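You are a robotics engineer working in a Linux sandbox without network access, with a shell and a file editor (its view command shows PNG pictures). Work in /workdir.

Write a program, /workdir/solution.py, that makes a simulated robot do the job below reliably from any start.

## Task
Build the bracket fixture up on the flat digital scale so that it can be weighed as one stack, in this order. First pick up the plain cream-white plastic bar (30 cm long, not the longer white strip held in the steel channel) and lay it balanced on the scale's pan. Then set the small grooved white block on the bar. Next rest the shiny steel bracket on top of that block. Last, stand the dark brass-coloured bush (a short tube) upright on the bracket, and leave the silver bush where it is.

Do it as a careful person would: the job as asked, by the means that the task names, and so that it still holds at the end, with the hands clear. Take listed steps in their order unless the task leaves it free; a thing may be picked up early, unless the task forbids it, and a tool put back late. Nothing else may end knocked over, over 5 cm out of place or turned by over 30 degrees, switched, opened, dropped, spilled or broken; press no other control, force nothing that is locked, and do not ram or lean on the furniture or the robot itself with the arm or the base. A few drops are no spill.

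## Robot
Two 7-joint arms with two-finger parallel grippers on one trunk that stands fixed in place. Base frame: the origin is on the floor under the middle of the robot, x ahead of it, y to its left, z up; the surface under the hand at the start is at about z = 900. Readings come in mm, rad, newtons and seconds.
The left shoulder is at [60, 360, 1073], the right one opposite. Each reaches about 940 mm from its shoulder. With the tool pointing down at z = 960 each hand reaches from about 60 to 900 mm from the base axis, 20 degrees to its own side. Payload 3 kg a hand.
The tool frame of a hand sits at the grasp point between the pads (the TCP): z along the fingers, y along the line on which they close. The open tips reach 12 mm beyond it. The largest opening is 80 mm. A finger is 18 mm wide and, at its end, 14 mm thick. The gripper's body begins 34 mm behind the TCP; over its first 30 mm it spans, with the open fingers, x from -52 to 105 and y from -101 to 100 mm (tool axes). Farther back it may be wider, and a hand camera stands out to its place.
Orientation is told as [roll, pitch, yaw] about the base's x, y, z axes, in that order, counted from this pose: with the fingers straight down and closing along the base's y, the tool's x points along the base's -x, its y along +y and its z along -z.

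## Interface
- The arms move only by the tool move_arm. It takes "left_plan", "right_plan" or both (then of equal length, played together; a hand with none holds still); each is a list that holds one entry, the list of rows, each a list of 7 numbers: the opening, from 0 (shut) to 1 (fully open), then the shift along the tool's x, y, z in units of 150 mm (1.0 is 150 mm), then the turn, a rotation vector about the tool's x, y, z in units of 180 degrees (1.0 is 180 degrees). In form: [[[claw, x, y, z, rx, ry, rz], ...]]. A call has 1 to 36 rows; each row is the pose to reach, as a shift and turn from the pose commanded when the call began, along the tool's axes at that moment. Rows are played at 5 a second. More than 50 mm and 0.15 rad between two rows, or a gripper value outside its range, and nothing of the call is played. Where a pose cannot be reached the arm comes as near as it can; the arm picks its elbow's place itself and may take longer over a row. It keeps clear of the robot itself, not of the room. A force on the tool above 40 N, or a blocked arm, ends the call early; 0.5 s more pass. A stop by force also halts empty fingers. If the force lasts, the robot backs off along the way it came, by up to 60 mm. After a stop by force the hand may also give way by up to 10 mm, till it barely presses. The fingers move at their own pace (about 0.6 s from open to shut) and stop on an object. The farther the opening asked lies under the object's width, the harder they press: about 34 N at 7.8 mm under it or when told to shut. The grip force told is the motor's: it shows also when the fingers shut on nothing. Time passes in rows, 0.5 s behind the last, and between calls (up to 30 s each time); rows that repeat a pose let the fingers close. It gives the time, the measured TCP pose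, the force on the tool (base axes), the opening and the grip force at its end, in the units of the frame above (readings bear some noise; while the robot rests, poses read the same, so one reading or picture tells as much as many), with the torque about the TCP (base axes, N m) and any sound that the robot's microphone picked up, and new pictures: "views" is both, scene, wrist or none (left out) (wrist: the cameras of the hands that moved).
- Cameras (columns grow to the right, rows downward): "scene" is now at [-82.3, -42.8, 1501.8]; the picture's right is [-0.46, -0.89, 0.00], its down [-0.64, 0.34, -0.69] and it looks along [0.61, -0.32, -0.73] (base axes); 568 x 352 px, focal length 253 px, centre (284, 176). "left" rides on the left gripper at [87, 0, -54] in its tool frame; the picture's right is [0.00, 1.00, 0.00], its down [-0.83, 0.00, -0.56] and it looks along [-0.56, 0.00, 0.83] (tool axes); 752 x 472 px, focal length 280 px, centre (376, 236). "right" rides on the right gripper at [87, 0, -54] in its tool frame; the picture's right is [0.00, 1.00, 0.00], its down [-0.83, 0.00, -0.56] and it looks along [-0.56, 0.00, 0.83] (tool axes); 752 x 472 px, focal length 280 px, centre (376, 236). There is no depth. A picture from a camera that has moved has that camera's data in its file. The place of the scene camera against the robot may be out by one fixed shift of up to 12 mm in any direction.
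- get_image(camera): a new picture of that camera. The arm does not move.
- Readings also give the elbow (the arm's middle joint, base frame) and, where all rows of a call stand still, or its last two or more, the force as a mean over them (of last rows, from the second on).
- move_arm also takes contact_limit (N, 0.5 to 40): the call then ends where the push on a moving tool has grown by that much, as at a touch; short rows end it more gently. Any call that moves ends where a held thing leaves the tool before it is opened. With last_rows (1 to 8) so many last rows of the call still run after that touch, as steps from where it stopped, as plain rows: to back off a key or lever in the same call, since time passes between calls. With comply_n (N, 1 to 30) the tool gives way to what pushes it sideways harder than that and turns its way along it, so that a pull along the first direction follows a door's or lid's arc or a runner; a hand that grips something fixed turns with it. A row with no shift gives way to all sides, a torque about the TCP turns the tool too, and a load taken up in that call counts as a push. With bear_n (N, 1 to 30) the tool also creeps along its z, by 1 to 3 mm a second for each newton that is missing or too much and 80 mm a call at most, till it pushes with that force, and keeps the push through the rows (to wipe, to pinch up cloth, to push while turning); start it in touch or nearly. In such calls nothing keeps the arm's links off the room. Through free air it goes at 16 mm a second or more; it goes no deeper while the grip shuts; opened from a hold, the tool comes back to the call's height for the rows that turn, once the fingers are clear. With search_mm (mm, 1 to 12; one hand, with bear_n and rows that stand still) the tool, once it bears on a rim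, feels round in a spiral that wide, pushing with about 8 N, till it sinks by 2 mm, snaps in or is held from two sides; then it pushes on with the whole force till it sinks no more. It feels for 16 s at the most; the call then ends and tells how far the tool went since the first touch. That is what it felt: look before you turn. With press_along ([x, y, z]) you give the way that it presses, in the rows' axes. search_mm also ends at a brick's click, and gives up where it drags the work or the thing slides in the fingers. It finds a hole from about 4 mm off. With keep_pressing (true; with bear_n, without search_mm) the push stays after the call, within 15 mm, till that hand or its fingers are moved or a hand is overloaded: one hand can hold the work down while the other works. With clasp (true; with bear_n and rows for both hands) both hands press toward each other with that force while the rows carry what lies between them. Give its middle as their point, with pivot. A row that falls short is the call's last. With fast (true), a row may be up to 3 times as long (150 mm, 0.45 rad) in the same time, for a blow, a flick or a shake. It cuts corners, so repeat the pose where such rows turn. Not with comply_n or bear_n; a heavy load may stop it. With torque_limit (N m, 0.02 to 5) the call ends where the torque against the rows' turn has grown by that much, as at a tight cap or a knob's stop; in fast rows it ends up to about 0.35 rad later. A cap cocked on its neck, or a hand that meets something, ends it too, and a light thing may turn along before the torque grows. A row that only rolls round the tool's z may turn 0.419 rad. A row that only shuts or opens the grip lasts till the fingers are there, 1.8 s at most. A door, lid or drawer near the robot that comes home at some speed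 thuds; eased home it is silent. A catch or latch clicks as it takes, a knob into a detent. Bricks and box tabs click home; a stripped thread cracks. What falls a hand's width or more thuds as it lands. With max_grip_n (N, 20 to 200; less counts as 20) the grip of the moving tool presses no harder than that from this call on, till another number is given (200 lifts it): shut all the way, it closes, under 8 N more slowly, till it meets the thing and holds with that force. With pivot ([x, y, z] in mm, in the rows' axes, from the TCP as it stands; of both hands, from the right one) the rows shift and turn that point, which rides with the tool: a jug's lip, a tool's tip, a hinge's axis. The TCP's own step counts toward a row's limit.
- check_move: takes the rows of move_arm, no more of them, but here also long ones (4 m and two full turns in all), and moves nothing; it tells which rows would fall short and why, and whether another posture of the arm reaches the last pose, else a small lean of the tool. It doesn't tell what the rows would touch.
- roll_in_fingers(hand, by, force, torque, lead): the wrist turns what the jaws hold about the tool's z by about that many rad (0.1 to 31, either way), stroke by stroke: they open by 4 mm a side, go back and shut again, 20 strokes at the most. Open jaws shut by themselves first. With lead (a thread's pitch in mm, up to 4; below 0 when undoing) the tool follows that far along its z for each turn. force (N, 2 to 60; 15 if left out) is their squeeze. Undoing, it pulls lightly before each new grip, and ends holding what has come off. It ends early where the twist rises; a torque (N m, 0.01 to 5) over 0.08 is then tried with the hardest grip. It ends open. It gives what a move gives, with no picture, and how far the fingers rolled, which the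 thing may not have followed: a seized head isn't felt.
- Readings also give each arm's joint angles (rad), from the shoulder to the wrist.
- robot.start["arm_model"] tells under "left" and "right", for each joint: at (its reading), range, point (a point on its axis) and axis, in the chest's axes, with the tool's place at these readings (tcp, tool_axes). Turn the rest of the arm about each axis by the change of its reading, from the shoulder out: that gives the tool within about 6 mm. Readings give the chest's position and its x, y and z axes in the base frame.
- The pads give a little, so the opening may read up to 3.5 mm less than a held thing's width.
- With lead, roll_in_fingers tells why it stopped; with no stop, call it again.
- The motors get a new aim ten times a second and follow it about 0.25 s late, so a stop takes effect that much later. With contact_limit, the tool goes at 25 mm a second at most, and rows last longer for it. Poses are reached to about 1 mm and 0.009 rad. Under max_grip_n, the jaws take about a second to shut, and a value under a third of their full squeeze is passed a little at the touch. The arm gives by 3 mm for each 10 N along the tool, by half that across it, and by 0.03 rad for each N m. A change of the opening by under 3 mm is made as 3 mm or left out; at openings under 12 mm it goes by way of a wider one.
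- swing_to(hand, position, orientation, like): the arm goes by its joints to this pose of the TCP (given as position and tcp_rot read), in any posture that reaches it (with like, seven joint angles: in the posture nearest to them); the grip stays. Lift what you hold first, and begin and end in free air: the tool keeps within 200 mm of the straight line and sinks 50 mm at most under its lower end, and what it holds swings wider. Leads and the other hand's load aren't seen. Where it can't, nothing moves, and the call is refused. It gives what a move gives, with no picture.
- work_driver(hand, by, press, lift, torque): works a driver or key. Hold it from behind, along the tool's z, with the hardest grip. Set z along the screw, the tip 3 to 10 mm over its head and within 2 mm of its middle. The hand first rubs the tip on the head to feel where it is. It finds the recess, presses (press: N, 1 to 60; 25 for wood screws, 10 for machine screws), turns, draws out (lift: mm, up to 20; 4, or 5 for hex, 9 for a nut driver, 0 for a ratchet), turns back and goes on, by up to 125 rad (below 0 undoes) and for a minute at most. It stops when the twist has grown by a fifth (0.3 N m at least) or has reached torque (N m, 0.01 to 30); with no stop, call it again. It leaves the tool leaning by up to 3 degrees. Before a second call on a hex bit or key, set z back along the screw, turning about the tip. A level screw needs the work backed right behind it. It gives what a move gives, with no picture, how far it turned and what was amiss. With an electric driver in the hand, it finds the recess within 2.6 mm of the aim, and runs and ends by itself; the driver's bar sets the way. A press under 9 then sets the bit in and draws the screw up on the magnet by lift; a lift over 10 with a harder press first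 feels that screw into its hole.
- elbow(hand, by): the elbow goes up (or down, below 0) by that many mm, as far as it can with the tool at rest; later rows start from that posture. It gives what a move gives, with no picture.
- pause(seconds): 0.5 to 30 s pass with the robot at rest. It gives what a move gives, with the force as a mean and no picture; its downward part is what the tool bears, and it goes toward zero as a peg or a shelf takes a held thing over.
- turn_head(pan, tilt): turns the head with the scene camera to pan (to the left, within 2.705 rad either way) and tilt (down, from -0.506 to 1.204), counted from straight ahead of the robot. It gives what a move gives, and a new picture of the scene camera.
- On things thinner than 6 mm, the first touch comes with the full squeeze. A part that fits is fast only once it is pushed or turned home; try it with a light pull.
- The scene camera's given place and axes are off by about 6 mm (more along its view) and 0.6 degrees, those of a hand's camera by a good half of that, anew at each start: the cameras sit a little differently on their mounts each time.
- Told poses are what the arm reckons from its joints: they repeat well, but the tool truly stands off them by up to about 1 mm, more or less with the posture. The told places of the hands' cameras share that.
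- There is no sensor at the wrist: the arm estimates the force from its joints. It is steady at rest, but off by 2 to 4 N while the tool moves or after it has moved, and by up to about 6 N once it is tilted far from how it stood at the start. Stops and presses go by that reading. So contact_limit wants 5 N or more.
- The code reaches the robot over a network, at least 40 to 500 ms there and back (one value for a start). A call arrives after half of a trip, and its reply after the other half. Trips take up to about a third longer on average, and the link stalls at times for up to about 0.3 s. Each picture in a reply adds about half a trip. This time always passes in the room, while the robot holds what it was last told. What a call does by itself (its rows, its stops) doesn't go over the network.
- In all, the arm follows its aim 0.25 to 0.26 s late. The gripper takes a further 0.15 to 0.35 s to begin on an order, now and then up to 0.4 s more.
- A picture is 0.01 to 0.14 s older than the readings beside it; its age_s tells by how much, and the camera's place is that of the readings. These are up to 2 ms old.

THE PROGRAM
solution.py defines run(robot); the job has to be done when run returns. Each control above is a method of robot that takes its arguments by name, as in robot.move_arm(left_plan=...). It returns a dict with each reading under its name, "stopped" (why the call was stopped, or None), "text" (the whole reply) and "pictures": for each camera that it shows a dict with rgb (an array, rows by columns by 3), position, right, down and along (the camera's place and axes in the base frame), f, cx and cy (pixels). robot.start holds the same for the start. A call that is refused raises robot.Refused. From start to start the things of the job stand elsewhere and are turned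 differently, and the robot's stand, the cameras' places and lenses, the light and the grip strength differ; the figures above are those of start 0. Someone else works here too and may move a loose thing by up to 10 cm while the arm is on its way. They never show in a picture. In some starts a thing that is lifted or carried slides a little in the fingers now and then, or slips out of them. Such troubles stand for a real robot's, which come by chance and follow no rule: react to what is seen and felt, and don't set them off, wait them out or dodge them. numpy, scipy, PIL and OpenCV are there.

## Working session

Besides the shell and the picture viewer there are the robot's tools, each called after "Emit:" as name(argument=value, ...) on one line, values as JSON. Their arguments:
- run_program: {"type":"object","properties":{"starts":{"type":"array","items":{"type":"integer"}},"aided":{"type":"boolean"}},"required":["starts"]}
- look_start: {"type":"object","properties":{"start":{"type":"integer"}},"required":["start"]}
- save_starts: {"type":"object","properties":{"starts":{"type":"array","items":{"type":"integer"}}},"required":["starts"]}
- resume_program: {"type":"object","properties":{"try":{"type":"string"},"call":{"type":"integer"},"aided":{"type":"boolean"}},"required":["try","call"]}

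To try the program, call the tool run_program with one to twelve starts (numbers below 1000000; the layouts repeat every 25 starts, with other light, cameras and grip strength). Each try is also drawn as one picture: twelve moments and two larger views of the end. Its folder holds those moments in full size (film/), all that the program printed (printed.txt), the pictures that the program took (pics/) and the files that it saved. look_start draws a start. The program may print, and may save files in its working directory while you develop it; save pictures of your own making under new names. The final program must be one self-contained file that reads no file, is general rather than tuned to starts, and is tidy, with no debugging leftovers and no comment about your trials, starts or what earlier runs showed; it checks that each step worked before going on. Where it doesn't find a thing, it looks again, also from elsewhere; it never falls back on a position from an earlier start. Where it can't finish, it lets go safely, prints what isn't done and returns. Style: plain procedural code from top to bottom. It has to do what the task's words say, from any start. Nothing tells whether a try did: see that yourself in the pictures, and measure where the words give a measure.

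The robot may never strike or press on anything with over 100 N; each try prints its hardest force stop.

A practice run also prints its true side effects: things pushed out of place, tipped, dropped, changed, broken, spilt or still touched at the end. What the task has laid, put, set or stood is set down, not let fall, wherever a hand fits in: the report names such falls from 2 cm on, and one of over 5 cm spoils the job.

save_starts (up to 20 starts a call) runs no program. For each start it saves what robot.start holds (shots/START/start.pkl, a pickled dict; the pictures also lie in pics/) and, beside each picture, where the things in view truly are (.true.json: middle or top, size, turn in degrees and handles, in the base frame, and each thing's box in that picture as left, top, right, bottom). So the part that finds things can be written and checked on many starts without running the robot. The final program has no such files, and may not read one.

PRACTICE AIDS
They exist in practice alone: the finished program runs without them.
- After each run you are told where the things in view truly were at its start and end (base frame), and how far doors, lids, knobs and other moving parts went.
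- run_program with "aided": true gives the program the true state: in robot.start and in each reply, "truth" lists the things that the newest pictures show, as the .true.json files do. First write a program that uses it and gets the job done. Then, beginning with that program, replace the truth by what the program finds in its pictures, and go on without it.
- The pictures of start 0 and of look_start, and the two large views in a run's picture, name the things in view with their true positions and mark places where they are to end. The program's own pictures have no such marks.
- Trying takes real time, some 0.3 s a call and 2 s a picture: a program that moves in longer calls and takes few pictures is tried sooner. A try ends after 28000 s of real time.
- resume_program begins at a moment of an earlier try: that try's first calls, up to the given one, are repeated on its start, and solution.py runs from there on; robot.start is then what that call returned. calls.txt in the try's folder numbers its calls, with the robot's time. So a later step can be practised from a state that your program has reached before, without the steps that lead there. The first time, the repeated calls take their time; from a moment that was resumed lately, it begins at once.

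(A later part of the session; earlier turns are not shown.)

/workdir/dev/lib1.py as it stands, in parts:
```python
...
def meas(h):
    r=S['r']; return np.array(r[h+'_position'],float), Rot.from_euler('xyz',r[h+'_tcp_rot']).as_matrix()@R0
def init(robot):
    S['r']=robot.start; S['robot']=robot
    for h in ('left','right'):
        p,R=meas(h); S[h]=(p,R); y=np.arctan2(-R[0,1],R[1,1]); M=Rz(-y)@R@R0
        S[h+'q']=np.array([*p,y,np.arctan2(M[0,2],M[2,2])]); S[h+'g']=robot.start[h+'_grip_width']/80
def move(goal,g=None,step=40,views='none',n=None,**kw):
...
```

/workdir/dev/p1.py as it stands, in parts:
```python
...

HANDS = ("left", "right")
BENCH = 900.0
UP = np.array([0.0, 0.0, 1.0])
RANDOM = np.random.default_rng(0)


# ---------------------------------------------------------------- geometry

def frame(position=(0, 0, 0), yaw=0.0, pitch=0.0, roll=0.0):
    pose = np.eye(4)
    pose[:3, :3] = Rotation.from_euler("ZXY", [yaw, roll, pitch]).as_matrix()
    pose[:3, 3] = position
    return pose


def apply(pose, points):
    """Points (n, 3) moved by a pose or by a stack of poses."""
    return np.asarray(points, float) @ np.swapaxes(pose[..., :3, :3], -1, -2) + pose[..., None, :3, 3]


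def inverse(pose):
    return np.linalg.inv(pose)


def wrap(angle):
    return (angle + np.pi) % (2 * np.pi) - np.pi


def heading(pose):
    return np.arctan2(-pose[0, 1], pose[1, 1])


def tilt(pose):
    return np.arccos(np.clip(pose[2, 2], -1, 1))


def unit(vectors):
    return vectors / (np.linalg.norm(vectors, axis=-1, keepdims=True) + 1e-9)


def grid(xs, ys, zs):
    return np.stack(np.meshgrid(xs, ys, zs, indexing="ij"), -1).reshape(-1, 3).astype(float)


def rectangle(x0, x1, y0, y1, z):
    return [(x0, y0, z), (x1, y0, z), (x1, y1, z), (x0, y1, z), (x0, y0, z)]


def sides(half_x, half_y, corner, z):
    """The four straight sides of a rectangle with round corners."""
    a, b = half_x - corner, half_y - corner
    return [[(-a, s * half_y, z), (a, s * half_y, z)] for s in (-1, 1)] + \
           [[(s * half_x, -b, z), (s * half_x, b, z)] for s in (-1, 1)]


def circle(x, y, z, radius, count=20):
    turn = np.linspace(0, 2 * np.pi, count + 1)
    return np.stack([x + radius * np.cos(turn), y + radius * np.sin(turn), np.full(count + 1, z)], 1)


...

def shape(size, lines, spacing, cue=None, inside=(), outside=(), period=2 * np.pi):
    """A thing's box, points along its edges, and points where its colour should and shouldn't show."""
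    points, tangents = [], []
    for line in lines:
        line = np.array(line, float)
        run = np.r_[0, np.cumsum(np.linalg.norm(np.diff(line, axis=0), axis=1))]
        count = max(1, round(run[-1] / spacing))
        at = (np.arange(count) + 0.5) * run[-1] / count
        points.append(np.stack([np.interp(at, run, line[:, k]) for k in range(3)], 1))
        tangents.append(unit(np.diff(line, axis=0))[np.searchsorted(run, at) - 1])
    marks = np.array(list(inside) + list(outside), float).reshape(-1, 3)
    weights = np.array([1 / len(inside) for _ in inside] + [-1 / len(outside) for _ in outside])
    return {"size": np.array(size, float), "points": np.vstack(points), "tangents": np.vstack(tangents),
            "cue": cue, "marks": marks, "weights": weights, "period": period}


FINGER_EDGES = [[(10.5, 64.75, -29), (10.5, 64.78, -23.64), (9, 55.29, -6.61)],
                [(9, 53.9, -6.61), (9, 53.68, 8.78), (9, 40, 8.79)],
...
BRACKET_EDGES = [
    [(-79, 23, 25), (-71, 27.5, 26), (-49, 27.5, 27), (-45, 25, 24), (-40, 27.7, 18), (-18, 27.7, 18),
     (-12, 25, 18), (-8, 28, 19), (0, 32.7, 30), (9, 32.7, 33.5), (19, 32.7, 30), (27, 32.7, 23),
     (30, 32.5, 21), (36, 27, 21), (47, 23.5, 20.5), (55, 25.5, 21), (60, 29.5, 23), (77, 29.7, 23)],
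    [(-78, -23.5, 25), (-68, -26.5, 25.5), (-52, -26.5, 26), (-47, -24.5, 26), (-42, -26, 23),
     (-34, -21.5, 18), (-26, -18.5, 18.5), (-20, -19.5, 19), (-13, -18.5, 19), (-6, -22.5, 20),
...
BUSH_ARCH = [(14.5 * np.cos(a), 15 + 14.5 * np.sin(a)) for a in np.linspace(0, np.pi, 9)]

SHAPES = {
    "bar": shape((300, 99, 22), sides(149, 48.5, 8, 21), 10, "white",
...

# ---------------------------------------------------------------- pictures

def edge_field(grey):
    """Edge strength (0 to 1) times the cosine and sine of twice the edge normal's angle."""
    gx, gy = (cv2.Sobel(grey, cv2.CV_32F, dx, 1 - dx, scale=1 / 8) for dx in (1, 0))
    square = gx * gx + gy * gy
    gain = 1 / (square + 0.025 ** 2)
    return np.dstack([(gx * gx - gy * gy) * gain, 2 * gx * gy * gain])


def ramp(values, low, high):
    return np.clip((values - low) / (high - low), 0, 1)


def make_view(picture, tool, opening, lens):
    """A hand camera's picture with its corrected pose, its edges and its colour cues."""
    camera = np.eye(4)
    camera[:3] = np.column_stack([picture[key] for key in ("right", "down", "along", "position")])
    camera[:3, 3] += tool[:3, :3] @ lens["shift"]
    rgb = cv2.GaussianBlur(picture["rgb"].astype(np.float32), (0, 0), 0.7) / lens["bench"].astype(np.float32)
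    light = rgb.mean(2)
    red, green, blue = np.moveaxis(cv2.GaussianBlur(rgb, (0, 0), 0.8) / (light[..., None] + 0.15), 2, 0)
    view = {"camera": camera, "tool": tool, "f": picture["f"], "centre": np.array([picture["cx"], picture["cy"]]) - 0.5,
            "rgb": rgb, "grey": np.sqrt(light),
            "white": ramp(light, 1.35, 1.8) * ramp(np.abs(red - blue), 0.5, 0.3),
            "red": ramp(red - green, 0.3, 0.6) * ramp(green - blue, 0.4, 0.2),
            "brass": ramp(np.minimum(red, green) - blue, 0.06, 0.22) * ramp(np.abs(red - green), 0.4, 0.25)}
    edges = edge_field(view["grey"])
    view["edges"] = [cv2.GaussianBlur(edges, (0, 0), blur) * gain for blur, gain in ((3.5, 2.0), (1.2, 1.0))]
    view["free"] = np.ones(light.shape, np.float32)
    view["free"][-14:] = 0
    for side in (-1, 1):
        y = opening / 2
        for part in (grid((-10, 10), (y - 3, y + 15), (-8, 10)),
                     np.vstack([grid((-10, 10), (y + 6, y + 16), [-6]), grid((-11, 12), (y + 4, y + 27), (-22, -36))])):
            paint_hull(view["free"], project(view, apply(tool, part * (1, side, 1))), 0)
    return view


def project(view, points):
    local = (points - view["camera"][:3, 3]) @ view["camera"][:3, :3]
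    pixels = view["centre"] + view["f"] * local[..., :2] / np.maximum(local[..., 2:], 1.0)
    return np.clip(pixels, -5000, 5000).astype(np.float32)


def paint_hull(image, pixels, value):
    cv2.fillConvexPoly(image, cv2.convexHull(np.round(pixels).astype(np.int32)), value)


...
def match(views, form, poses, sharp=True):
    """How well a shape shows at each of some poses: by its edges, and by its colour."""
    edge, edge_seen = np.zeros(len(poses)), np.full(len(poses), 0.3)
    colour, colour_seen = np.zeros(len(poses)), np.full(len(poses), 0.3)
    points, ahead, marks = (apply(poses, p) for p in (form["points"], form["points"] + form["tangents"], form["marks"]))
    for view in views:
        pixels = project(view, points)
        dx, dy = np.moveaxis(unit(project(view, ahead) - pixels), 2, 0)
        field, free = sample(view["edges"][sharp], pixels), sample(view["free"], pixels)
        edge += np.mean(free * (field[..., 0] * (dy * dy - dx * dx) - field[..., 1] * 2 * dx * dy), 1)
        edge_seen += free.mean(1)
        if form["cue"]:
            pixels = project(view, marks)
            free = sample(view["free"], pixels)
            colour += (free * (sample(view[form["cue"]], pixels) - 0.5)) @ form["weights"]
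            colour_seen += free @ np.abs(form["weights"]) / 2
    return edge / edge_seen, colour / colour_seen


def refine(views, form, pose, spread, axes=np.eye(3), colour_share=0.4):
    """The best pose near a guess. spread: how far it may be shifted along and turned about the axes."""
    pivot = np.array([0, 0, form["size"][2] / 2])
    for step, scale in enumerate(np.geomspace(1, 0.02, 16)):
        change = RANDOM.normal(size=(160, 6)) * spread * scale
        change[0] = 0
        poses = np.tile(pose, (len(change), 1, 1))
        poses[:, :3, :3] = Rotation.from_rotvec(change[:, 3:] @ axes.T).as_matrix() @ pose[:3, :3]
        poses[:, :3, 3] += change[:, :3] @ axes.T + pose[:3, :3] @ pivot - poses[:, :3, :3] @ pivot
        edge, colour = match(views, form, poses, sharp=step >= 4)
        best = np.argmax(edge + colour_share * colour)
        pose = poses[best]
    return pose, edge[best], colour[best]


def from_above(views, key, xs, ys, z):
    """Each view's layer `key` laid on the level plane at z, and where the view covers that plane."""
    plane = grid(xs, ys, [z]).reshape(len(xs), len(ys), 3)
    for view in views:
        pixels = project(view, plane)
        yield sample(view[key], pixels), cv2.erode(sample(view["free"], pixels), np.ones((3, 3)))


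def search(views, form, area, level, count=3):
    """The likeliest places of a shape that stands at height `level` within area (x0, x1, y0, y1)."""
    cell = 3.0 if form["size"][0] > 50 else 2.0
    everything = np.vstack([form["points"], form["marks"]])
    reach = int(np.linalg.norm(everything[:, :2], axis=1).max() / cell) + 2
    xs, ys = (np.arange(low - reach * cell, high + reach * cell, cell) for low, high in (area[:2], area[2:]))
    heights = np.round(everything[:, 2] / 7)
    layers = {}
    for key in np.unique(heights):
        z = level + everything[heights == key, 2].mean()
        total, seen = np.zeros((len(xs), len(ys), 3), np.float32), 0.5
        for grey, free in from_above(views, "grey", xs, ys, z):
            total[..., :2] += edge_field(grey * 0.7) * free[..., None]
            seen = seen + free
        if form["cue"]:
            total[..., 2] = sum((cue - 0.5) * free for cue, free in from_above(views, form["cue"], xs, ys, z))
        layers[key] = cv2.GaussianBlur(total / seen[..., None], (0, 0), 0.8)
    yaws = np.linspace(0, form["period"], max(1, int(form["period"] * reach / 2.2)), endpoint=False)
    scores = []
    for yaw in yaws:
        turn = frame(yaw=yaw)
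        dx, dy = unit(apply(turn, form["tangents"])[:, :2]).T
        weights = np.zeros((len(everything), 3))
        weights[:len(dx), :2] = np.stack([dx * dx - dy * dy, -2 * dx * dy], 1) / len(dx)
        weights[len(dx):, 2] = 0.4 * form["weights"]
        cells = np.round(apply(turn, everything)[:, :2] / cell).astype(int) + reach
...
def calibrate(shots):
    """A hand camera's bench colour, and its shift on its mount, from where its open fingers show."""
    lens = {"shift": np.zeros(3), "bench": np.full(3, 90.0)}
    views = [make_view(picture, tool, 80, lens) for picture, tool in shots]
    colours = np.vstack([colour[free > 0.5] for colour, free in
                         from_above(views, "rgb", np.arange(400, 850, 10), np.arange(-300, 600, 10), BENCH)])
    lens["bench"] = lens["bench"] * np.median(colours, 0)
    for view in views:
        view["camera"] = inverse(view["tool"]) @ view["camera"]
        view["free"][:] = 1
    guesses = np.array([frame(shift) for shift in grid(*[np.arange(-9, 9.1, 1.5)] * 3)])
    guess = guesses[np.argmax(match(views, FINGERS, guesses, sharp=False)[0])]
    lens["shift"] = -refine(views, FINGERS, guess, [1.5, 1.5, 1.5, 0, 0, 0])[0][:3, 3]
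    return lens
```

View /workdir/pics/a.png

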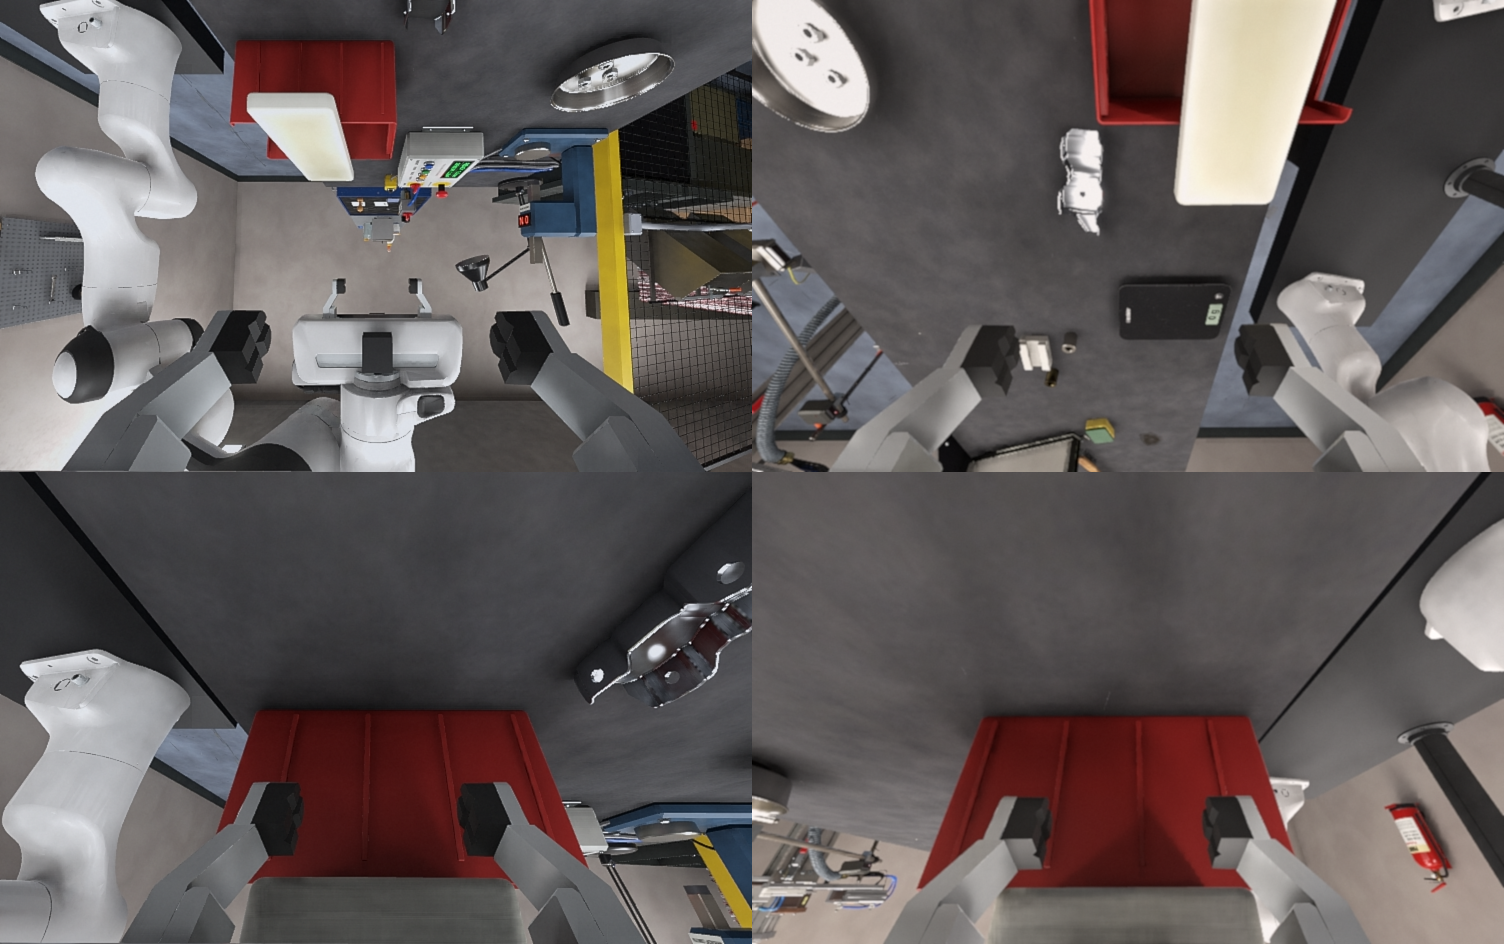

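```bash
cd /workdir && cp dev/p1.py dev/p1_old.py && python3 - <<'E'
s=open('dev/p1.py').read()

s=s.replace('''HANDS = ("left", "right")
BENCH = 900.0
UP = np.array([0.0, 0.0, 1.0])
RANDOM = np.random.default_rng(0)
''','''HANDS = ("left", "right")
STACK = ("scale", "bar", "block", "bracket", "bush")
BENCH = 900.0
UP = np.array([0.0, 0.0, 1.0])
DOWN = np.diag([-1.0, 1.0, -1.0, 1.0])
RANDOM = np.random.default_rng(0)


class Trouble(Exception):
    """A step didn't work."""
''')

s=s.replace('''def frame(position=(0, 0, 0), yaw=0.0, pitch=0.0, roll=0.0):
    pose = np.eye(4)
    pose[:3, :3] = Rotation.from_euler("ZXY", [yaw, roll, pitch]).as_matrix()
    pose[:3, 3] = position
    return pose
''','''def frames(numbers):
    """Poses from rows of x, y, z, yaw, roll and pitch."""
    numbers = np.array(numbers, float)
    poses = np.tile(np.eye(4), (len(numbers), 1, 1))
    poses[:, :3, :3] = Rotation.from_euler("ZXY", numbers[:, 3:]).as_matrix()
    poses[:, :3, 3] = numbers[:, :3]
    return poses


def frame(position=(0, 0, 0), yaw=0.0, roll=0.0, pitch=0.0):
    return frames([[*position, yaw, roll, pitch]])[0]


def raised(pose, height):
    return frame((0, 0, height)) @ pose
''')

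s=s.replace('''def heading(pose):
    return np.arctan2(-pose[0, 1], pose[1, 1])


def tilt(pose):
    return np.arccos(np.clip(pose[2, 2], -1, 1))


def unit(vectors):
    return vectors / (np.linalg.norm(vectors, axis=-1, keepdims=True) + 1e-9)
''','''def heading(pose):
    return np.arctan2(-pose[..., 0, 1], pose[..., 1, 1])


def tilt(pose):
    return np.arccos(np.clip(pose[..., 2, 2], -1, 1))


def length(vectors):
    return np.linalg.norm(vectors, axis=-1)


def unit(vectors):
    return vectors / (length(vectors)[..., None] + 1e-9)


def ramp(values, low, high):
    return np.clip((values - low) / (high - low), 0, 1)


def beyond(values, limit):
    return np.maximum(values - limit, 0)
''')
s=s.replace('''def ramp(values, low, high):
    return np.clip((values - low) / (high - low), 0, 1)


def make_view''','def make_view')

a=s.index('def shape('); b=s.index('FINGER_EDGES = ')
s=s[:a]+'''def shape(size, lines, spacing, cue=None, inside=(), outside=(), turn=np.pi, needs=(0.25, 0.3)):
    """A thing's box, points along its edges, and points where its cue should and shouldn't show.

    turn: how far it is worth turning either way in a search. needs: the least edge and cue scores of a find.
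    """
    points, tangents = [], []
    for line in lines:
        line = np.array(line, float)
        run = np.r_[0, np.cumsum(length(np.diff(line, axis=0)))]
        count = max(1, round(run[-1] / spacing))
        at = (np.arange(count) + 0.5) * run[-1] / count
        points.append(np.stack([np.interp(at, run, line[:, k]) for k in range(3)], 1))
        tangents.append(unit(np.diff(line, axis=0))[np.searchsorted(run, at) - 1])
    marks = np.array([*inside, *outside], float).reshape(-1, 3)
    weights = np.array([1 / len(inside) for _ in inside] + [-1 / len(outside) for _ in outside])
    return {"size": np.array(size, float), "corners": grid((-0.5, 0.5), (-0.5, 0.5), (0, 1)) * size,
            "points": np.vstack(points), "tangents": np.vstack(tangents),
            "cue": cue, "marks": marks, "weights": weights, "turn": turn, "needs": needs}


'''+s[b:]

a=s.index('SHAPES = {'); b=s.index('# ---------------------------------------------------------------- pictures')
s=s[:a]+'''BUSH_TOP = [circle(0, 0, 34.5, 14.7), circle(0, 0, 34.5, 8.2)]
BUSH_MARKS = circle(0, 0, 35, 11.5, 12)[1:], circle(0, 0, 17, 30, 12)[1:]

SHAPES = {
    "bar": shape((300, 99, 22), sides(149, 48.5, 8, 21), 10, "white",
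                 grid(np.linspace(-140, 140, 8), (-40, 0, 40), [22]),
                 [*grid(np.linspace(-140, 140, 8), (-70, 70), [22]), *grid((-172, 172), (-35, 0, 35), [22])],
                 np.pi / 2),
    "bin": shape((240, 152, 125), [[(-75, s * 73, 125), (115, s * 73, 125)] for s in (-1, 1)]
                 + [[(116, -70, 125), (116, 70, 125)]], 10, "red",
                 grid((-70, 60, 85, 105), (-60, 0, 60), [125]),
                 [*grid([140], (-50, 0, 50), [125]), *grid((-70, 60, 100), (-100, 100), [125])], np.pi / 3),
    "scale": shape((220, 170, 18), sides(110, 85, 18, 18) + 3 * [rectangle(-100, -74, -31, 31, 18)], 10, "white",
                   grid((-96, -78), (-26, -18, 18, 26), [18]),
                   [*grid((-105, -66), (-25, 0, 25), [18]), *grid([-87], (-40, 40, 65), [18])], np.pi / 3),
    "block": shape((100, 60, 26), [rectangle(-49.7, 49.7, s * 12.3, s * 29.7, 25.5) for s in (-1, 1)], 5, "white",
                   grid((-42, -14, 14, 42), (-21, 21), [26]),
                   [*grid((-40, 0, 40), (-48, 48), [26]), *grid((-68, 68), (-20, 20), [26])], np.pi / 2),
    "bush": shape((30, 30, 35), BUSH_TOP, 3.5, "brass", *BUSH_MARKS, 0.0),
    "silver bush": shape((30, 30, 35), BUSH_TOP, 3.5, "odd", *BUSH_MARKS, 0.0),
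    "bracket": shape((167, 66, 34), BRACKET_EDGES, 4, "busy",
                     [*BRACKET_EDGES[0], *BRACKET_EDGES[1]],
                     [*grid((-70, -25, 20, 65), (-60, 60), [10]), *grid((-110, 110), (-15, 15), [10])],
                     needs=(0.2, 0.15)),
}
LYING_BUSH = shape((35, 30, 30), [[(x, y, z) for y, z in BUSH_ARCH] for x in (-17.2, 17.2)]
                   + [[(-16, y, 15), (16, y, 15)] for y in (-15, 15)], 3.5, "brass",
                   [(x, y, z) for x in (-13, 0, 13) for y, z in BUSH_ARCH[2:7]],
                   circle(0, 0, 15, 32, 12)[1:], np.pi / 2)
BAR_ENDS = shape((300, 99, 22), [line for x in (-1, 1) for line in (
    [(150 * x, -38, 0.5), (150 * x, 38, 0.5)], *2 * [[(146 * x, y, 2), (146 * x, y, 14)] for y in (-47.5, 47.5)])], 3)
PAN = frame((18, 0, 18))
TARE_KEY = (-86, -55, 18)
BUSH_SEAT = frame((15, 0, 2))


'''+s[b:]

a=s.index('def edge_field('); b=s.index('def project(')
s=s[:a]+'''def slopes(grey):
    return [cv2.Sobel(grey, cv2.CV_32F, dx, 1 - dx, scale=1 / 8) for dx in (1, 0)]


def edge_field(grey):
    """Edge strength (0 to 1) times the cosine and sine of twice the edge normal's angle."""
    gx, gy = slopes(grey)
    gain = 1 / (gx * gx + gy * gy + 0.025 ** 2)
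    return np.dstack([(gx * gx - gy * gy) * gain, 2 * gx * gy * gain])


def blur(image, width):
    return cv2.GaussianBlur(image, (0, 0), width)


def make_view(picture, tool, opening, lens):
    """A hand camera's picture with its corrected pose, its edges, its cues and what the fingers leave free."""
    camera = np.eye(4)
    camera[:3] = np.column_stack([picture[key] for key in ("right", "down", "along", "position")])
    camera[:3, 3] += tool[:3, :3] @ lens["shift"]
    rgb = blur(picture["rgb"].astype(np.float32), 0.7) / lens["bench"].astype(np.float32)
    light = rgb.mean(2)
    grey = np.sqrt(light)
    tint = blur(rgb, 1.0) / (light[..., None] + 0.15)
    red, green, blue = np.moveaxis(tint, 2, 0)
    busy = ramp(blur(np.hypot(*slopes(grey)), 2.5), 0.015, 0.035)
    view = {"camera": camera, "tool": tool, "f": picture["f"], "centre": np.array([picture["cx"], picture["cy"]]) - 0.5,
            "rgb": rgb, "grey": grey, "busy": busy, "free": np.ones(grey.shape, np.float32),
            "edges": [blur(edge_field(grey), width) * gain for width, gain in ((3.5, 2.0), (1.2, 1.0))],
            "white": ramp(light, 1.35, 1.8) * ramp(np.abs(red - blue), 0.5, 0.3),
            "red": ramp(red - green, 0.3, 0.6) * ramp(green - blue, 0.4, 0.2),
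            "brass": ramp(np.minimum(red, green) - blue, 0.06, 0.22) * ramp(np.abs(red - green), 0.4, 0.25),
            "odd": np.maximum.reduce([busy, ramp(np.abs(np.log(light + 0.001)), 0.45, 0.65),
                                      ramp(np.ptp(tint, axis=2), 0.15, 0.25)])}
    view["free"][-14:] = 0
    y = opening / 2
    for side in (-1, 1):
        for part in (grid((-10, 10), (y - 3, y + 15), (-8, 10)),
                     np.vstack([grid((-10, 10), (y + 6, y + 16), [-6]), grid((-11, 12), (y + 4, y + 27), (-22, -36))])):
            view = hide(view, apply(tool, part * (1, side, 1)))
    return view


'''+s[b:]

s=s.replace('''def paint_hull(image, pixels, value):
    cv2.fillConvexPoly(image, cv2.convexHull(np.round(pixels).astype(np.int32)), value)
''','''def hide(view, corners):
    """The view without what lies behind the hull of some corners."""
    hull = cv2.convexHull(np.round(project(view, corners)).astype(np.int32))
    return {**view, "free": cv2.fillConvexPoly(view["free"].copy(), hull, 0)}
''')
s=s.replace('by its edges, and by its colour."""','by its edges, and by its cue."""')
s=s.replace('colour_seen','cue_seen').replace('colour_share','cue_share')
s=s.replace('colour, cue_seen = ','cue, cue_seen = ').replace('colour += (free','cue += (free').replace('edge / edge_seen, colour / cue_seen','edge / edge_seen, cue / cue_seen')
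s=s.replace('edge, colour = match(','edge, cue = match(').replace('cue_share * colour','cue_share * cue').replace('edge[best], colour[best]','edge[best], cue[best]')
s=s.replace("reach = int(np.linalg.norm(everything[:, :2], axis=1).max() / cell) + 2","reach = int(length(everything[:, :2]).max() / cell) + 2")
s=s.replace('layers[key] = cv2.GaussianBlur(total / seen[..., None], (0, 0), 0.8)','layers[key] = blur(total / seen[..., None], 0.8)')
s=s.replace('yaws = np.linspace(0, form["period"], max(1, int(form["period"] * reach / 2.2)), endpoint=False)','yaws = np.linspace(-form["turn"], form["turn"], max(1, int(form["turn"] * reach / 1.1)), endpoint=False)')
s=s.replace('''    guesses = np.array([frame(shift) for shift in grid(*[np.arange(-9, 9.1, 1.5)] * 3)])''','''    guesses = frames(np.pad(grid(*[np.arange(-13.5, 14, 1.5)] * 3), ((0, 0), (0, 3))))''')
open('dev/p1.py','w').write(s)
E
cat > dev/p2.py <<'E'


# ---------------------------------------------------------------- the room

MAP_X, MAP_Y = np.arange(150, 1150, 5.0), np.arange(-800, 900, 5.0)
WHOLE_BENCH = (250, 1000, -560, 650)


def corners(job, name):
    return apply(job["things"][name], SHAPES[name]["corners"])


def hide_things(job, views, names):
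    for name in names:
        if name in job["things"]:
            views = [hide(view, corners(job, name)) for view in views]
    return views


def beside_thing(job, name, points):
    """How far points lie outside a thing's outline, seen from above (below 0: inside)."""
    level = frame(yaw=-heading(job["things"][name]))
    box, local = apply(level, corners(job, name))[:, :2], apply(level, points)[..., :2]
    outside = np.maximum(box.min(0) - local, local - box.max(0))
    return length(beyond(outside, 0)) + np.minimum(outside.max(-1), 0)


def map_clutter(job, views):
    """Heights of and distances to whatever else stands on the bench. Long things are taken to be tall."""
    layers = list(from_above(views, "odd", MAP_X, MAP_Y, BENCH + 5))
    seen = sum(free for _, free in layers)
    odd = sum(layer * free for layer, free in layers) / (seen + 0.001)
    patches = ndimage.label((odd < 0.2) & (seen > 0.5))[0]
    bare = patches == 1 + np.argmax(np.bincount(patches.ravel())[1:])
    outline = cv2.boxPoints(cv2.minAreaRect(cv2.findNonZero(bare.astype(np.uint8))))
    bench = cv2.fillConvexPoly(np.zeros(odd.shape, np.uint8), outline.astype(np.int32), 1)
    taken = ndimage.binary_erosion(bench, iterations=5) & (odd > 0.65)
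    for name in job["things"]:
        taken &= beside_thing(job, name, grid(MAP_X, MAP_Y, [0])).reshape(odd.shape) > 16
    blobs = ndimage.label(ndimage.binary_fill_holes(taken))[0]
    spans = [0] + [5 * max(blobs[box].shape) for box in ndimage.find_objects(blobs)]
    tall = np.array(spans)[blobs] > 260
    solid = ndimage.binary_erosion(blobs, iterations=2)
    return [(BENCH + height, 5 * ndimage.distance_transform_edt(~part) - 5)
            for height, part in ((45, solid & ~tall), (130, solid & tall)) if part.any()]


def surroundings(job, points, skip=(), floor=BENCH):
    """For each obstacle that rises over the floor: how far the points are beside it, and above its top."""
    cells = [(points[..., 0] - MAP_X[0]) / 5, (points[..., 1] - MAP_Y[0]) / 5]
    found = [(ndimage.map_coordinates(distance, cells, order=1, mode="nearest"), points[..., 2] - top)
             for top, distance in job["clutter"] if top > floor + 3]
    for name in job["things"]:
        top = corners(job, name)[:, 2].max()
        if name not in skip and top > floor + 3:
            found.append((beside_thing(job, name, points), points[..., 2] - top))
    return np.swapaxes(np.reshape(found, (len(found), 2, *points.shape[:-1])), 0, 1)


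def clearance(job, points, skip=(), floor=BENCH):
    """The least distance from each set of points to an obstacle (below 0: inside one)."""
    beside, above = surroundings(job, points, skip, floor)
    gaps = np.hypot(beyond(beside, 0), beyond(above, 0)) + np.minimum(np.maximum(beside, above), 0)
    return gaps.min(axis=(0, -1), initial=100)


def tightness(gap):
    return (beyond(-gap, -22) / 7) ** 2 + 12 * ramp(gap, 5, 0)


# ---------------------------------------------------------------- the arms

SIDE = {"left": 1, "right": -1}
SHOULDER = {hand: np.array([60, 360 * SIDE[hand], 1073.0]) for hand in HANDS}
UPPER_ARM, FOREARM = 326.6, 392.8
PALM = np.vstack([grid((-22, 22), np.linspace(-101, 101, 15), (-34, -105)),
                  grid((50, 70, 88, 106), (-16, 16), (-35, -74)), grid((-52, -37), (-16, 16), (-42, -88)),
                  circle(0, 0, -110, 46, 8), circle(0, 0, -180, 46, 8), circle(0, 0, -250, 46, 8)])


def hand_points(opening):
    y = opening / 2
    finger = np.vstack([grid((-9, 9), (y, y + 14), (12, -6)), grid((-11, 11), [y + 25], [-23])])
    return np.vstack([finger, finger * (1, -1, 1), PALM])


def arm_state(hand, tools):
    """For tool poses: the wrist's distance from the shoulder, its twist, and points under the forearm."""
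    axis = tools[..., :3, 2]
    back = SHOULDER[hand] - (tools[..., :3, 3] - 207 * axis)
    reach = 88 * unit(back - axis * np.sum(back * axis, -1, keepdims=True)) - back
    stretch, along = length(reach), unit(reach)
    to_elbow = (UPPER_ARM ** 2 - FOREARM ** 2 + stretch ** 2) / (2 * stretch)
    bend = 0.6 * np.sqrt(beyond(UPPER_ARM ** 2, to_elbow ** 2))
    elbow = along * to_elbow[..., None] + unit(UP - along * along[..., 2:]) * bend[..., None]
    forearm = np.stack([SHOULDER[hand] + reach + share * (elbow - reach) - 62 * UP
                        for share in np.linspace(0, 1, 7)], -2)
    twist = wrap(heading(tools) - np.arctan2(-back[..., 1], -back[..., 0]) + SIDE[hand] * np.pi / 4)
    return stretch, twist, forearm


def strain(hand, tools):
    """A cost that grows as tool poses come near the ends of the arm's reach and of the wrist's twist."""
    stretch, twist, _ = arm_state(hand, tools)
    return ((beyond(stretch, 640) / 28) ** 2 + beyond(stretch, 712) * 4 + (beyond(-stretch, -300) / 25) ** 2
            + (beyond(np.abs(twist), 2.45) / 0.13) ** 2)


def outline(hand, tools, body):
    return np.concatenate([apply(tools, body), arm_state(hand, tools)[2]], -2)


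def pose_cost(job, hand, tools, opening, skip=(), floor=BENCH):
    points = outline(hand, tools, hand_points(opening))
    return (tightness(clearance(job, points, skip, floor)) + strain(hand, tools)
            + 10 * beyond(BENCH + 1, points[..., 2].min(-1)))


def pose_numbers(hand, tool):
    """A tool pose as x, y, z, yaw, roll and pitch, with the yaw counted the way the wrist can turn."""
    yaw, roll, pitch = Rotation.from_matrix((tool @ DOWN)[:3, :3]).as_euler("ZXY")
    out = tool[:3, 3] - 207 * tool[:3, 2] - SHOULDER[hand]
    middle = np.arctan2(out[1], out[0]) - SIDE[hand] * np.pi / 4
    return np.r_[tool[:3, 3], middle + wrap(yaw - middle), roll, pitch]


def subdivide(knots, step):
    """Rows of pose numbers through some knots, at most a step apart."""
    rows = [knots[0]]
    for a, b in zip(knots, knots[1:]):
        count = int(np.ceil(max(length(b[:3] - a[:3]) / step, np.abs(b[3:] - a[3:]).sum() / 0.13) - 0.001))
        rows.extend(np.linspace(a, b, count + 1)[1:])
    return np.array(rows)


def line(hand, tools, step):
    return frames(subdivide([pose_numbers(hand, tool) for tool in tools], step)) @ DOWN


def route(job, hand, start, end, body, margin, skip=(), step=40):
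    """A short, low path on which the points of `body` pass over every obstacle by a margin."""
    first, last = pose_numbers(hand, start), pose_numbers(hand, end)
    across = np.cross(unit(last[:3] - first[:3]), UP)
    options = []
    for share, aside in [(0.5, 0)] + [(s, a) for s in (0.25, 0.5, 0.75) for a in (-180, -90, 90, 180)]:
        via = first + share * (last - first) + np.r_[aside * across, 0, 0, 0]
        rows = subdivide([first, via, last], 20)
        rows[:, 2] = min(first[2], last[2])
        beside, above = surroundings(job, outline(hand, frames(rows) @ DOWN, body), skip)
        lift = np.where(beside < margin, margin - above, 0).max(axis=(0, -1), initial=0)
        lift[[0, -1]] = np.maximum(lift[[0, -1]], [first[2] - rows[0, 2], last[2] - rows[0, 2]])
        lift = ndimage.maximum_filter1d(lift, 3)
        apart = np.abs(np.subtract.outer(np.arange(len(rows)), np.arange(len(rows))))
        rows[:, 2] += np.max(lift - 15 * apart, 1)
        cost = (length(np.diff(rows[:, :3], axis=0)).sum() + 0.5 * np.sum(rows[:, 2] - rows[:, 2].min())
                + 30 * strain(hand, frames(rows) @ DOWN).max())
        options.append((cost, rows))
    rows = min(options, key=lambda option: option[0])[1]
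    return frames(subdivide([first, *rows[:-1:max(1, step // 20)], rows[-1], last], step)) @ DOWN


# ---------------------------------------------------------------- moving and looking

def tool_of(job, hand):
    tool = np.eye(4)
    tool[:3, :3] = Rotation.from_euler("xyz", job["reply"][hand + "_tcp_rot"]).as_matrix()
    tool[:3, 3] = job["reply"][hand + "_position"]
    return tool @ DOWN


def plans_for(job, paths):
    """The robot's rows for paths that each begin with the pose that the hand stands at."""
    plans = {}
    for hand, path in paths.items():
        steps = inverse(path[0]) @ np.array(path[1:])
        plans[hand + "_plan"] = [np.column_stack([
            np.full(len(steps), job["opening"][hand] / 80), steps[:, :3, 3] / 150,
            Rotation.from_matrix(steps[:, :3, :3]).as_rotvec() / np.pi]).tolist()]
    return plans


def reachable(job, paths):
    count = max(len(path) for path in paths.values())
    samples = {hand: np.array(path)[np.linspace(0, len(path) - 1, min(count, 36)).round().astype(int)]
               for hand, path in paths.items()}
    return "fall short" not in job["robot"].check_move(**plans_for(job, samples))["text"]


def play(job, paths, views="none", **options):
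    """Moves the hands along their paths. Returns True if a touch that was asked for stopped them."""
    count = max(2, *(len(path) for path in paths.values()))
    paths = {hand: [*path, *[path[-1]] * (count - len(path))] for hand, path in paths.items()}
    for at in range(0, count - 1, 22):
        part = {hand: path[at:at + 23] for hand, path in paths.items()}
        job["reply"] = job["robot"].move_arm(**plans_for(job, part), **options,
                                             views=views if at + 23 >= count else "none")
        stopped = job["reply"]["stopped"]
        if stopped and "as much as was asked" in stopped:
            return True
        if stopped:
            raise Trouble(stopped)
        if any(length(tool_of(job, hand)[:3, 3] - path[-1][:3, 3]) > 10 for hand, path in part.items()):
            raise Trouble("a hand fell short of its aim")
    return False


def move(job, hand, *tools, step=25, **options):
    return play(job, {hand: line(hand, [tool_of(job, hand), *tools], step)}, **options)


def free_path(job, hand, tool):
    return route(job, hand, tool_of(job, hand), tool, hand_points(job["opening"][hand]), 45)


def backed_off(tool, distance):
    return tool @ frame((0, 0, -distance))


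def set_opening(job, hands, opening):
    job["opening"].update(dict.fromkeys(hands, opening))
    play(job, {hand: [tool_of(job, hand)] * 4 for hand in hands})


def park(job, hand):
    rest = frame((330, 520 * SIDE[hand], 1230)) @ DOWN
    if length(tool_of(job, hand)[:3, 3] - rest[:3, 3]) > 20:
        play(job, {hand: free_path(job, hand, rest)})


def snap(job, hand):
    """A picture of a hand's camera at rest, with the tool's pose."""
    return job["robot"].get_image(camera=hand)["pictures"][hand], tool_of(job, hand)


def look(job, hand):
    return make_view(*snap(job, hand), job["reply"][hand + "_grip_width"], job["lens"][hand])


def camera_at(position, outward):
    """The tool pose that puts its camera at a position, tipped outward from straight down."""
    return frame(position, pitch=np.radians(34 - outward)) @ DOWN @ frame((-87, 0, 54))
E
cat > dev/t1.py <<'E'
import pickle,glob,time,sys
exec(open('dev/p1.py').read()); exec(open('dev/p2.py').read())
TN={'bar':'white bar','bin':'parts bin','scale':'parts scale','block':'white nest block','bush':'brass bush','silver bush':'steel bush','bracket':'steel bracket'}
def T4(t): M=np.eye(4); M[:3,3]=t[0]; M[:3,:3]=t[1]; return M
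def load(f):
    o,T=pickle.load(open(f,'rb'))
    L={h:calibrate([(v['pic'],T4(v['tool'])) for v in o if v['hand']==h]) for h in HANDS}
    return [make_view(v['pic'],T4(v['tool']),80,L[v['hand']]) for v in o],T,L
if __name__=='__main__':
  for f in [f'runs/008_start{s}/survey.pkl' for s in sys.argv[1:]]:
    t0=time.time(); V,T,L=load(f); s=f.split('/')[1][9:]+f" {np.round(L['left']['shift'])}{np.round(L['right']['shift'])}"
    job={'things':{}}; V0=V
    for n,tn in TN.items():
        F=SHAPES[n]; lev=1025 if n=='bar' else BENCH
        R=[refine(V,F,p,[3,3,0,0,0,.04]) for p in search(V,F,WHOLE_BENCH,lev,4)]
        R.sort(key=lambda r:-(r[1]+.4*r[2]+(r[2]>F['needs'][1]))); p,e,c=R[0]
        job['things'][n]=p
        if n!='scale': V=hide_things(job,V,[n])
        d=p[:2,3]-T[tn]['centre'][:2]; oth=[r for r in R if np.linalg.norm(r[0][:2,3]-p[:2,3])>15 or abs(wrap(heading(r[0])-heading(p)))>2 and F['turn']>2]
        dy=np.degrees(heading(p))-T[tn]['yaw']-(90 if n in('bin','scale') else 0); per=2*np.degrees(F['turn']) or 1e-3
        s+=f"|{n[:3]} {d[0]:.1f},{d[1]:.1f},{(dy+per/2)%per-per/2:.0f} {e:.2f} {c:.2f}"+(f" ({oth[0][1]:.2f} {oth[0][2]:.2f})" if oth else '')
    job['clutter']=map_clutter(job,V)
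    pickle.dump(job,open(f'dev/job{f.split("/")[1][9:]}.pkl','wb'))
    print(s,round(time.time()-t0),flush=True)
E
export OMP_NUM_THREADS=1 OPENBLAS_NUM_THREADS=1; (python3 dev/t1.py 0 1 5 7 9 11 > /tmp/a.txt 2>&1 &  python3 dev/t1.py 14 15 19 20 21 24 > /tmp/b.txt 2>&1; wait); cat /tmp/a.txt /tmp/b.txt
```

```text
0 [1. 3. 1.][-6.  1.  6.]|bar 1.9,2.9,-0 0.62 0.92 (0.15 0.43)|bin -0.6,2.4,0 0.61 0.80 (0.30 -0.01)|sca 2.4,1.1,-1 0.50 0.93 (0.08 0.33)|blo 2.6,2.5,1 0.47 0.96 (0.27 0.26)|bus 0.3,1.0,0 0.50 0.58 (0.62 0.03)|sil 1.8,2.6,0 0.62 0.62 (0.23 0.40)|bra 1.2,2.4,-1 0.36 0.89 (0.15 0.77) 30
1 [-1.  2. -3.][-5.  2.  1.]|bar 1.2,0.7,0 0.63 0.90 (0.32 0.49)|bin -0.4,0.5,-0 0.62 0.81 (0.32 0.01)|sca -0.5,-0.5,0 0.50 0.90 (0.09 0.55)|blo 0.2,-1.1,-0 0.44 0.95 (0.24 0.28)|bus -0.6,0.2,0 0.44 0.86 (0.08 0.51)|sil -0.5,0.1,0 0.68 0.64 (0.17 0.30)|bra 1.0,0.7,1 0.33 0.90 (0.16 0.57) 31
5 [-4.  1. -4.][-5.  0.  4.]|bar 2.0,0.4,0 0.66 0.83 (0.24 0.15)|bin -7.3,-0.8,1 0.50 0.79 (0.10 0.75)|sca 3.4,1.2,-0 0.52 0.92 (0.16 0.41)|blo 0.9,2.8,-0 0.48 0.94 (0.07 0.59)|bus 3.4,1.9,0 0.40 0.68 (0.05 0.64)|sil 2.4,1.8,-0 0.67 0.66 (0.08 0.67)|bra 4.1,2.0,0 0.31 0.91 (0.18 0.56) 33
7 [ 2.  3. -6.][ 1. -2. -3.]|bar 3.0,0.1,0 0.67 0.91 (0.23 0.38)|bin 2.1,1.4,-1 0.64 0.76 (0.37 0.09)|sca 3.0,0.5,-0 0.51 0.92 (0.21 0.58)|blo 2.7,1.8,0 0.58 0.96 (0.34 0.40)|bus 1.6,1.5,0 0.51 0.87 (0.02 0.40)|sil 2.5,1.6,-0 0.68 0.60 (0.18 0.42)|bra 4.3,1.2,-0 0.33 0.91 (0.15 0.73) 32
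9 [ 3. -2. -3.][-2. -2. -2.]|bar -1.4,1.3,0 0.64 0.84 (0.19 0.27)|bin -0.4,0.2,-0 0.59 0.81 (0.06 0.75)|sca -0.5,1.2,-0 0.53 0.88 (0.17 0.53)|blo -1.2,0.5,0 0.52 0.96 (0.08 0.64)|bus -2.1,1.7,-0 0.45 0.76 (0.03 0.61)|sil -1.8,0.9,0 0.67 0.60 (0.08 0.45)|bra -5.4,2.0,1 0.40 0.77 (0.24 0.73) 31
11 [ 4. -3. -7.][-5. -0.  2.]|bar 1.9,1.1,0 0.57 0.83 (0.37 0.61)|bin 1.1,1.6,-0 0.61 0.78 (0.28 0.01)|sca 1.9,1.6,-0 0.47 0.88 (0.20 0.38)|blo 2.0,3.0,0 0.52 0.96 (0.14 0.63)|bus 1.5,2.6,0 0.51 0.64 (0.06 0.55)|sil 1.4,2.7,-0 0.64 0.71 (0.25 0.30)|bra 2.4,1.1,0 0.31 0.92 (0.11 0.74) 34
14 [ 2. -0. -0.][ 1. -1. -5.]|bar 2.6,0.3,-0 0.68 0.87 (0.23 0.32)|bin -8.8,-0.6,-0 0.55 0.68 (0.26 0.05)|sca 3.2,-2.4,-1 0.52 0.93 (0.14 0.55)|blo 2.5,-1.3,0 0.47 0.94 (0.16 0.38)|bus 1.7,-1.2,-0 0.42 0.89 (0.16 0.53)|sil 2.7,-1.0,-0 0.62 0.60 (0.15 0.49)|bra 3.7,-1.1,-1 0.37 0.87 (0.18 0.73) 32
15 [-0. -0. -2.][  2.   2. -10.]|bar 0.5,-0.7,-0 0.64 0.90 (0.23 0.02)|bin 0.9,-0.8,0 0.62 0.78 (0.38 0.67)|sca 0.8,-1.9,-0 0.49 0.92 (0.23 0.55)|blo 0.4,-1.5,0 0.44 0.90 (0.20 0.30)|bus 0.6,-1.9,-0 0.38 0.52 (0.15 0.46)|sil 0.2,-1.7,-0 0.59 0.63 (0.18 0.53)|bra -0.6,-2.2,-0 0.36 0.92 (0.16 0.82) 27
19 [-0.  2. -6.][-4. -2.  3.]|bar 1.4,1.4,0 0.68 0.91 (0.13 0.31)|bin -0.9,0.4,0 0.60 0.76 (0.15 0.51)|sca -0.2,1.0,-0 0.54 0.93 (0.23 0.49)|blo -0.8,1.4,0 0.54 0.96 (0.34 0.35)|bus 0.1,1.6,-0 0.48 0.81 (0.12 0.50)|sil -0.5,1.5,0 0.68 0.61 (0.15 0.38)|bra -1.0,2.2,-0 0.38 0.77 (0.22 0.74) 32
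20 [-2. -2. -0.][-10.   0.   9.]|bar 0.2,-0.4,0 0.72 0.88 (0.16 0.43)|bin -0.7,-0.7,-0 0.55 0.80 (0.22 0.12)|sca 0.8,-0.7,-0 0.51 0.91 (0.27 0.49)|blo 2.3,-1.1,-0 0.56 0.94 (0.34 0.30)|bus 1.1,-1.2,-0 0.37 0.52 (0.10 0.56)|sil 1.3,-1.1,-0 0.65 0.67 (0.10 0.57)|bra -0.7,-1.1,0 0.40 0.85 (0.19 0.80) 35
21 [-5.  0.  1.][-4. -4.  3.]|bar -0.2,0.7,0 0.63 0.82 (0.27 0.10)|bin -0.1,0.1,-0 0.57 0.79 (0.17 0.14)|sca -0.9,-0.1,-0 0.54 0.91 (0.21 0.45)|blo -2.4,-1.8,-1 0.46 0.96 (0.24 0.30)|bus -1.5,-0.2,-0 0.41 0.76 (0.05 0.64)|sil -1.2,-0.1,-0 0.66 0.71 (0.06 0.67)|bra -1.6,-0.1,1 0.37 0.93 (0.20 0.61) 32
24 [ 4. -3.  2.][-1. -2. -1.]|bar -0.6,0.1,0 0.54 0.89 (0.31 0.34)|bin 0.8,1.2,-1 0.53 0.76 (0.27 0.15)|sca 0.7,0.6,-0 0.44 0.81 (0.12 0.63)|blo 0.4,0.1,1 0.37 0.93 (0.11 0.63)|bus -1.0,1.2,0 0.44 0.56 (0.08 0.61)|sil -0.7,0.9,0 0.61 0.65 (0.09 0.57)|bra 1.2,0.5,-0 0.34 0.91 (0.16 0.60) 35
```

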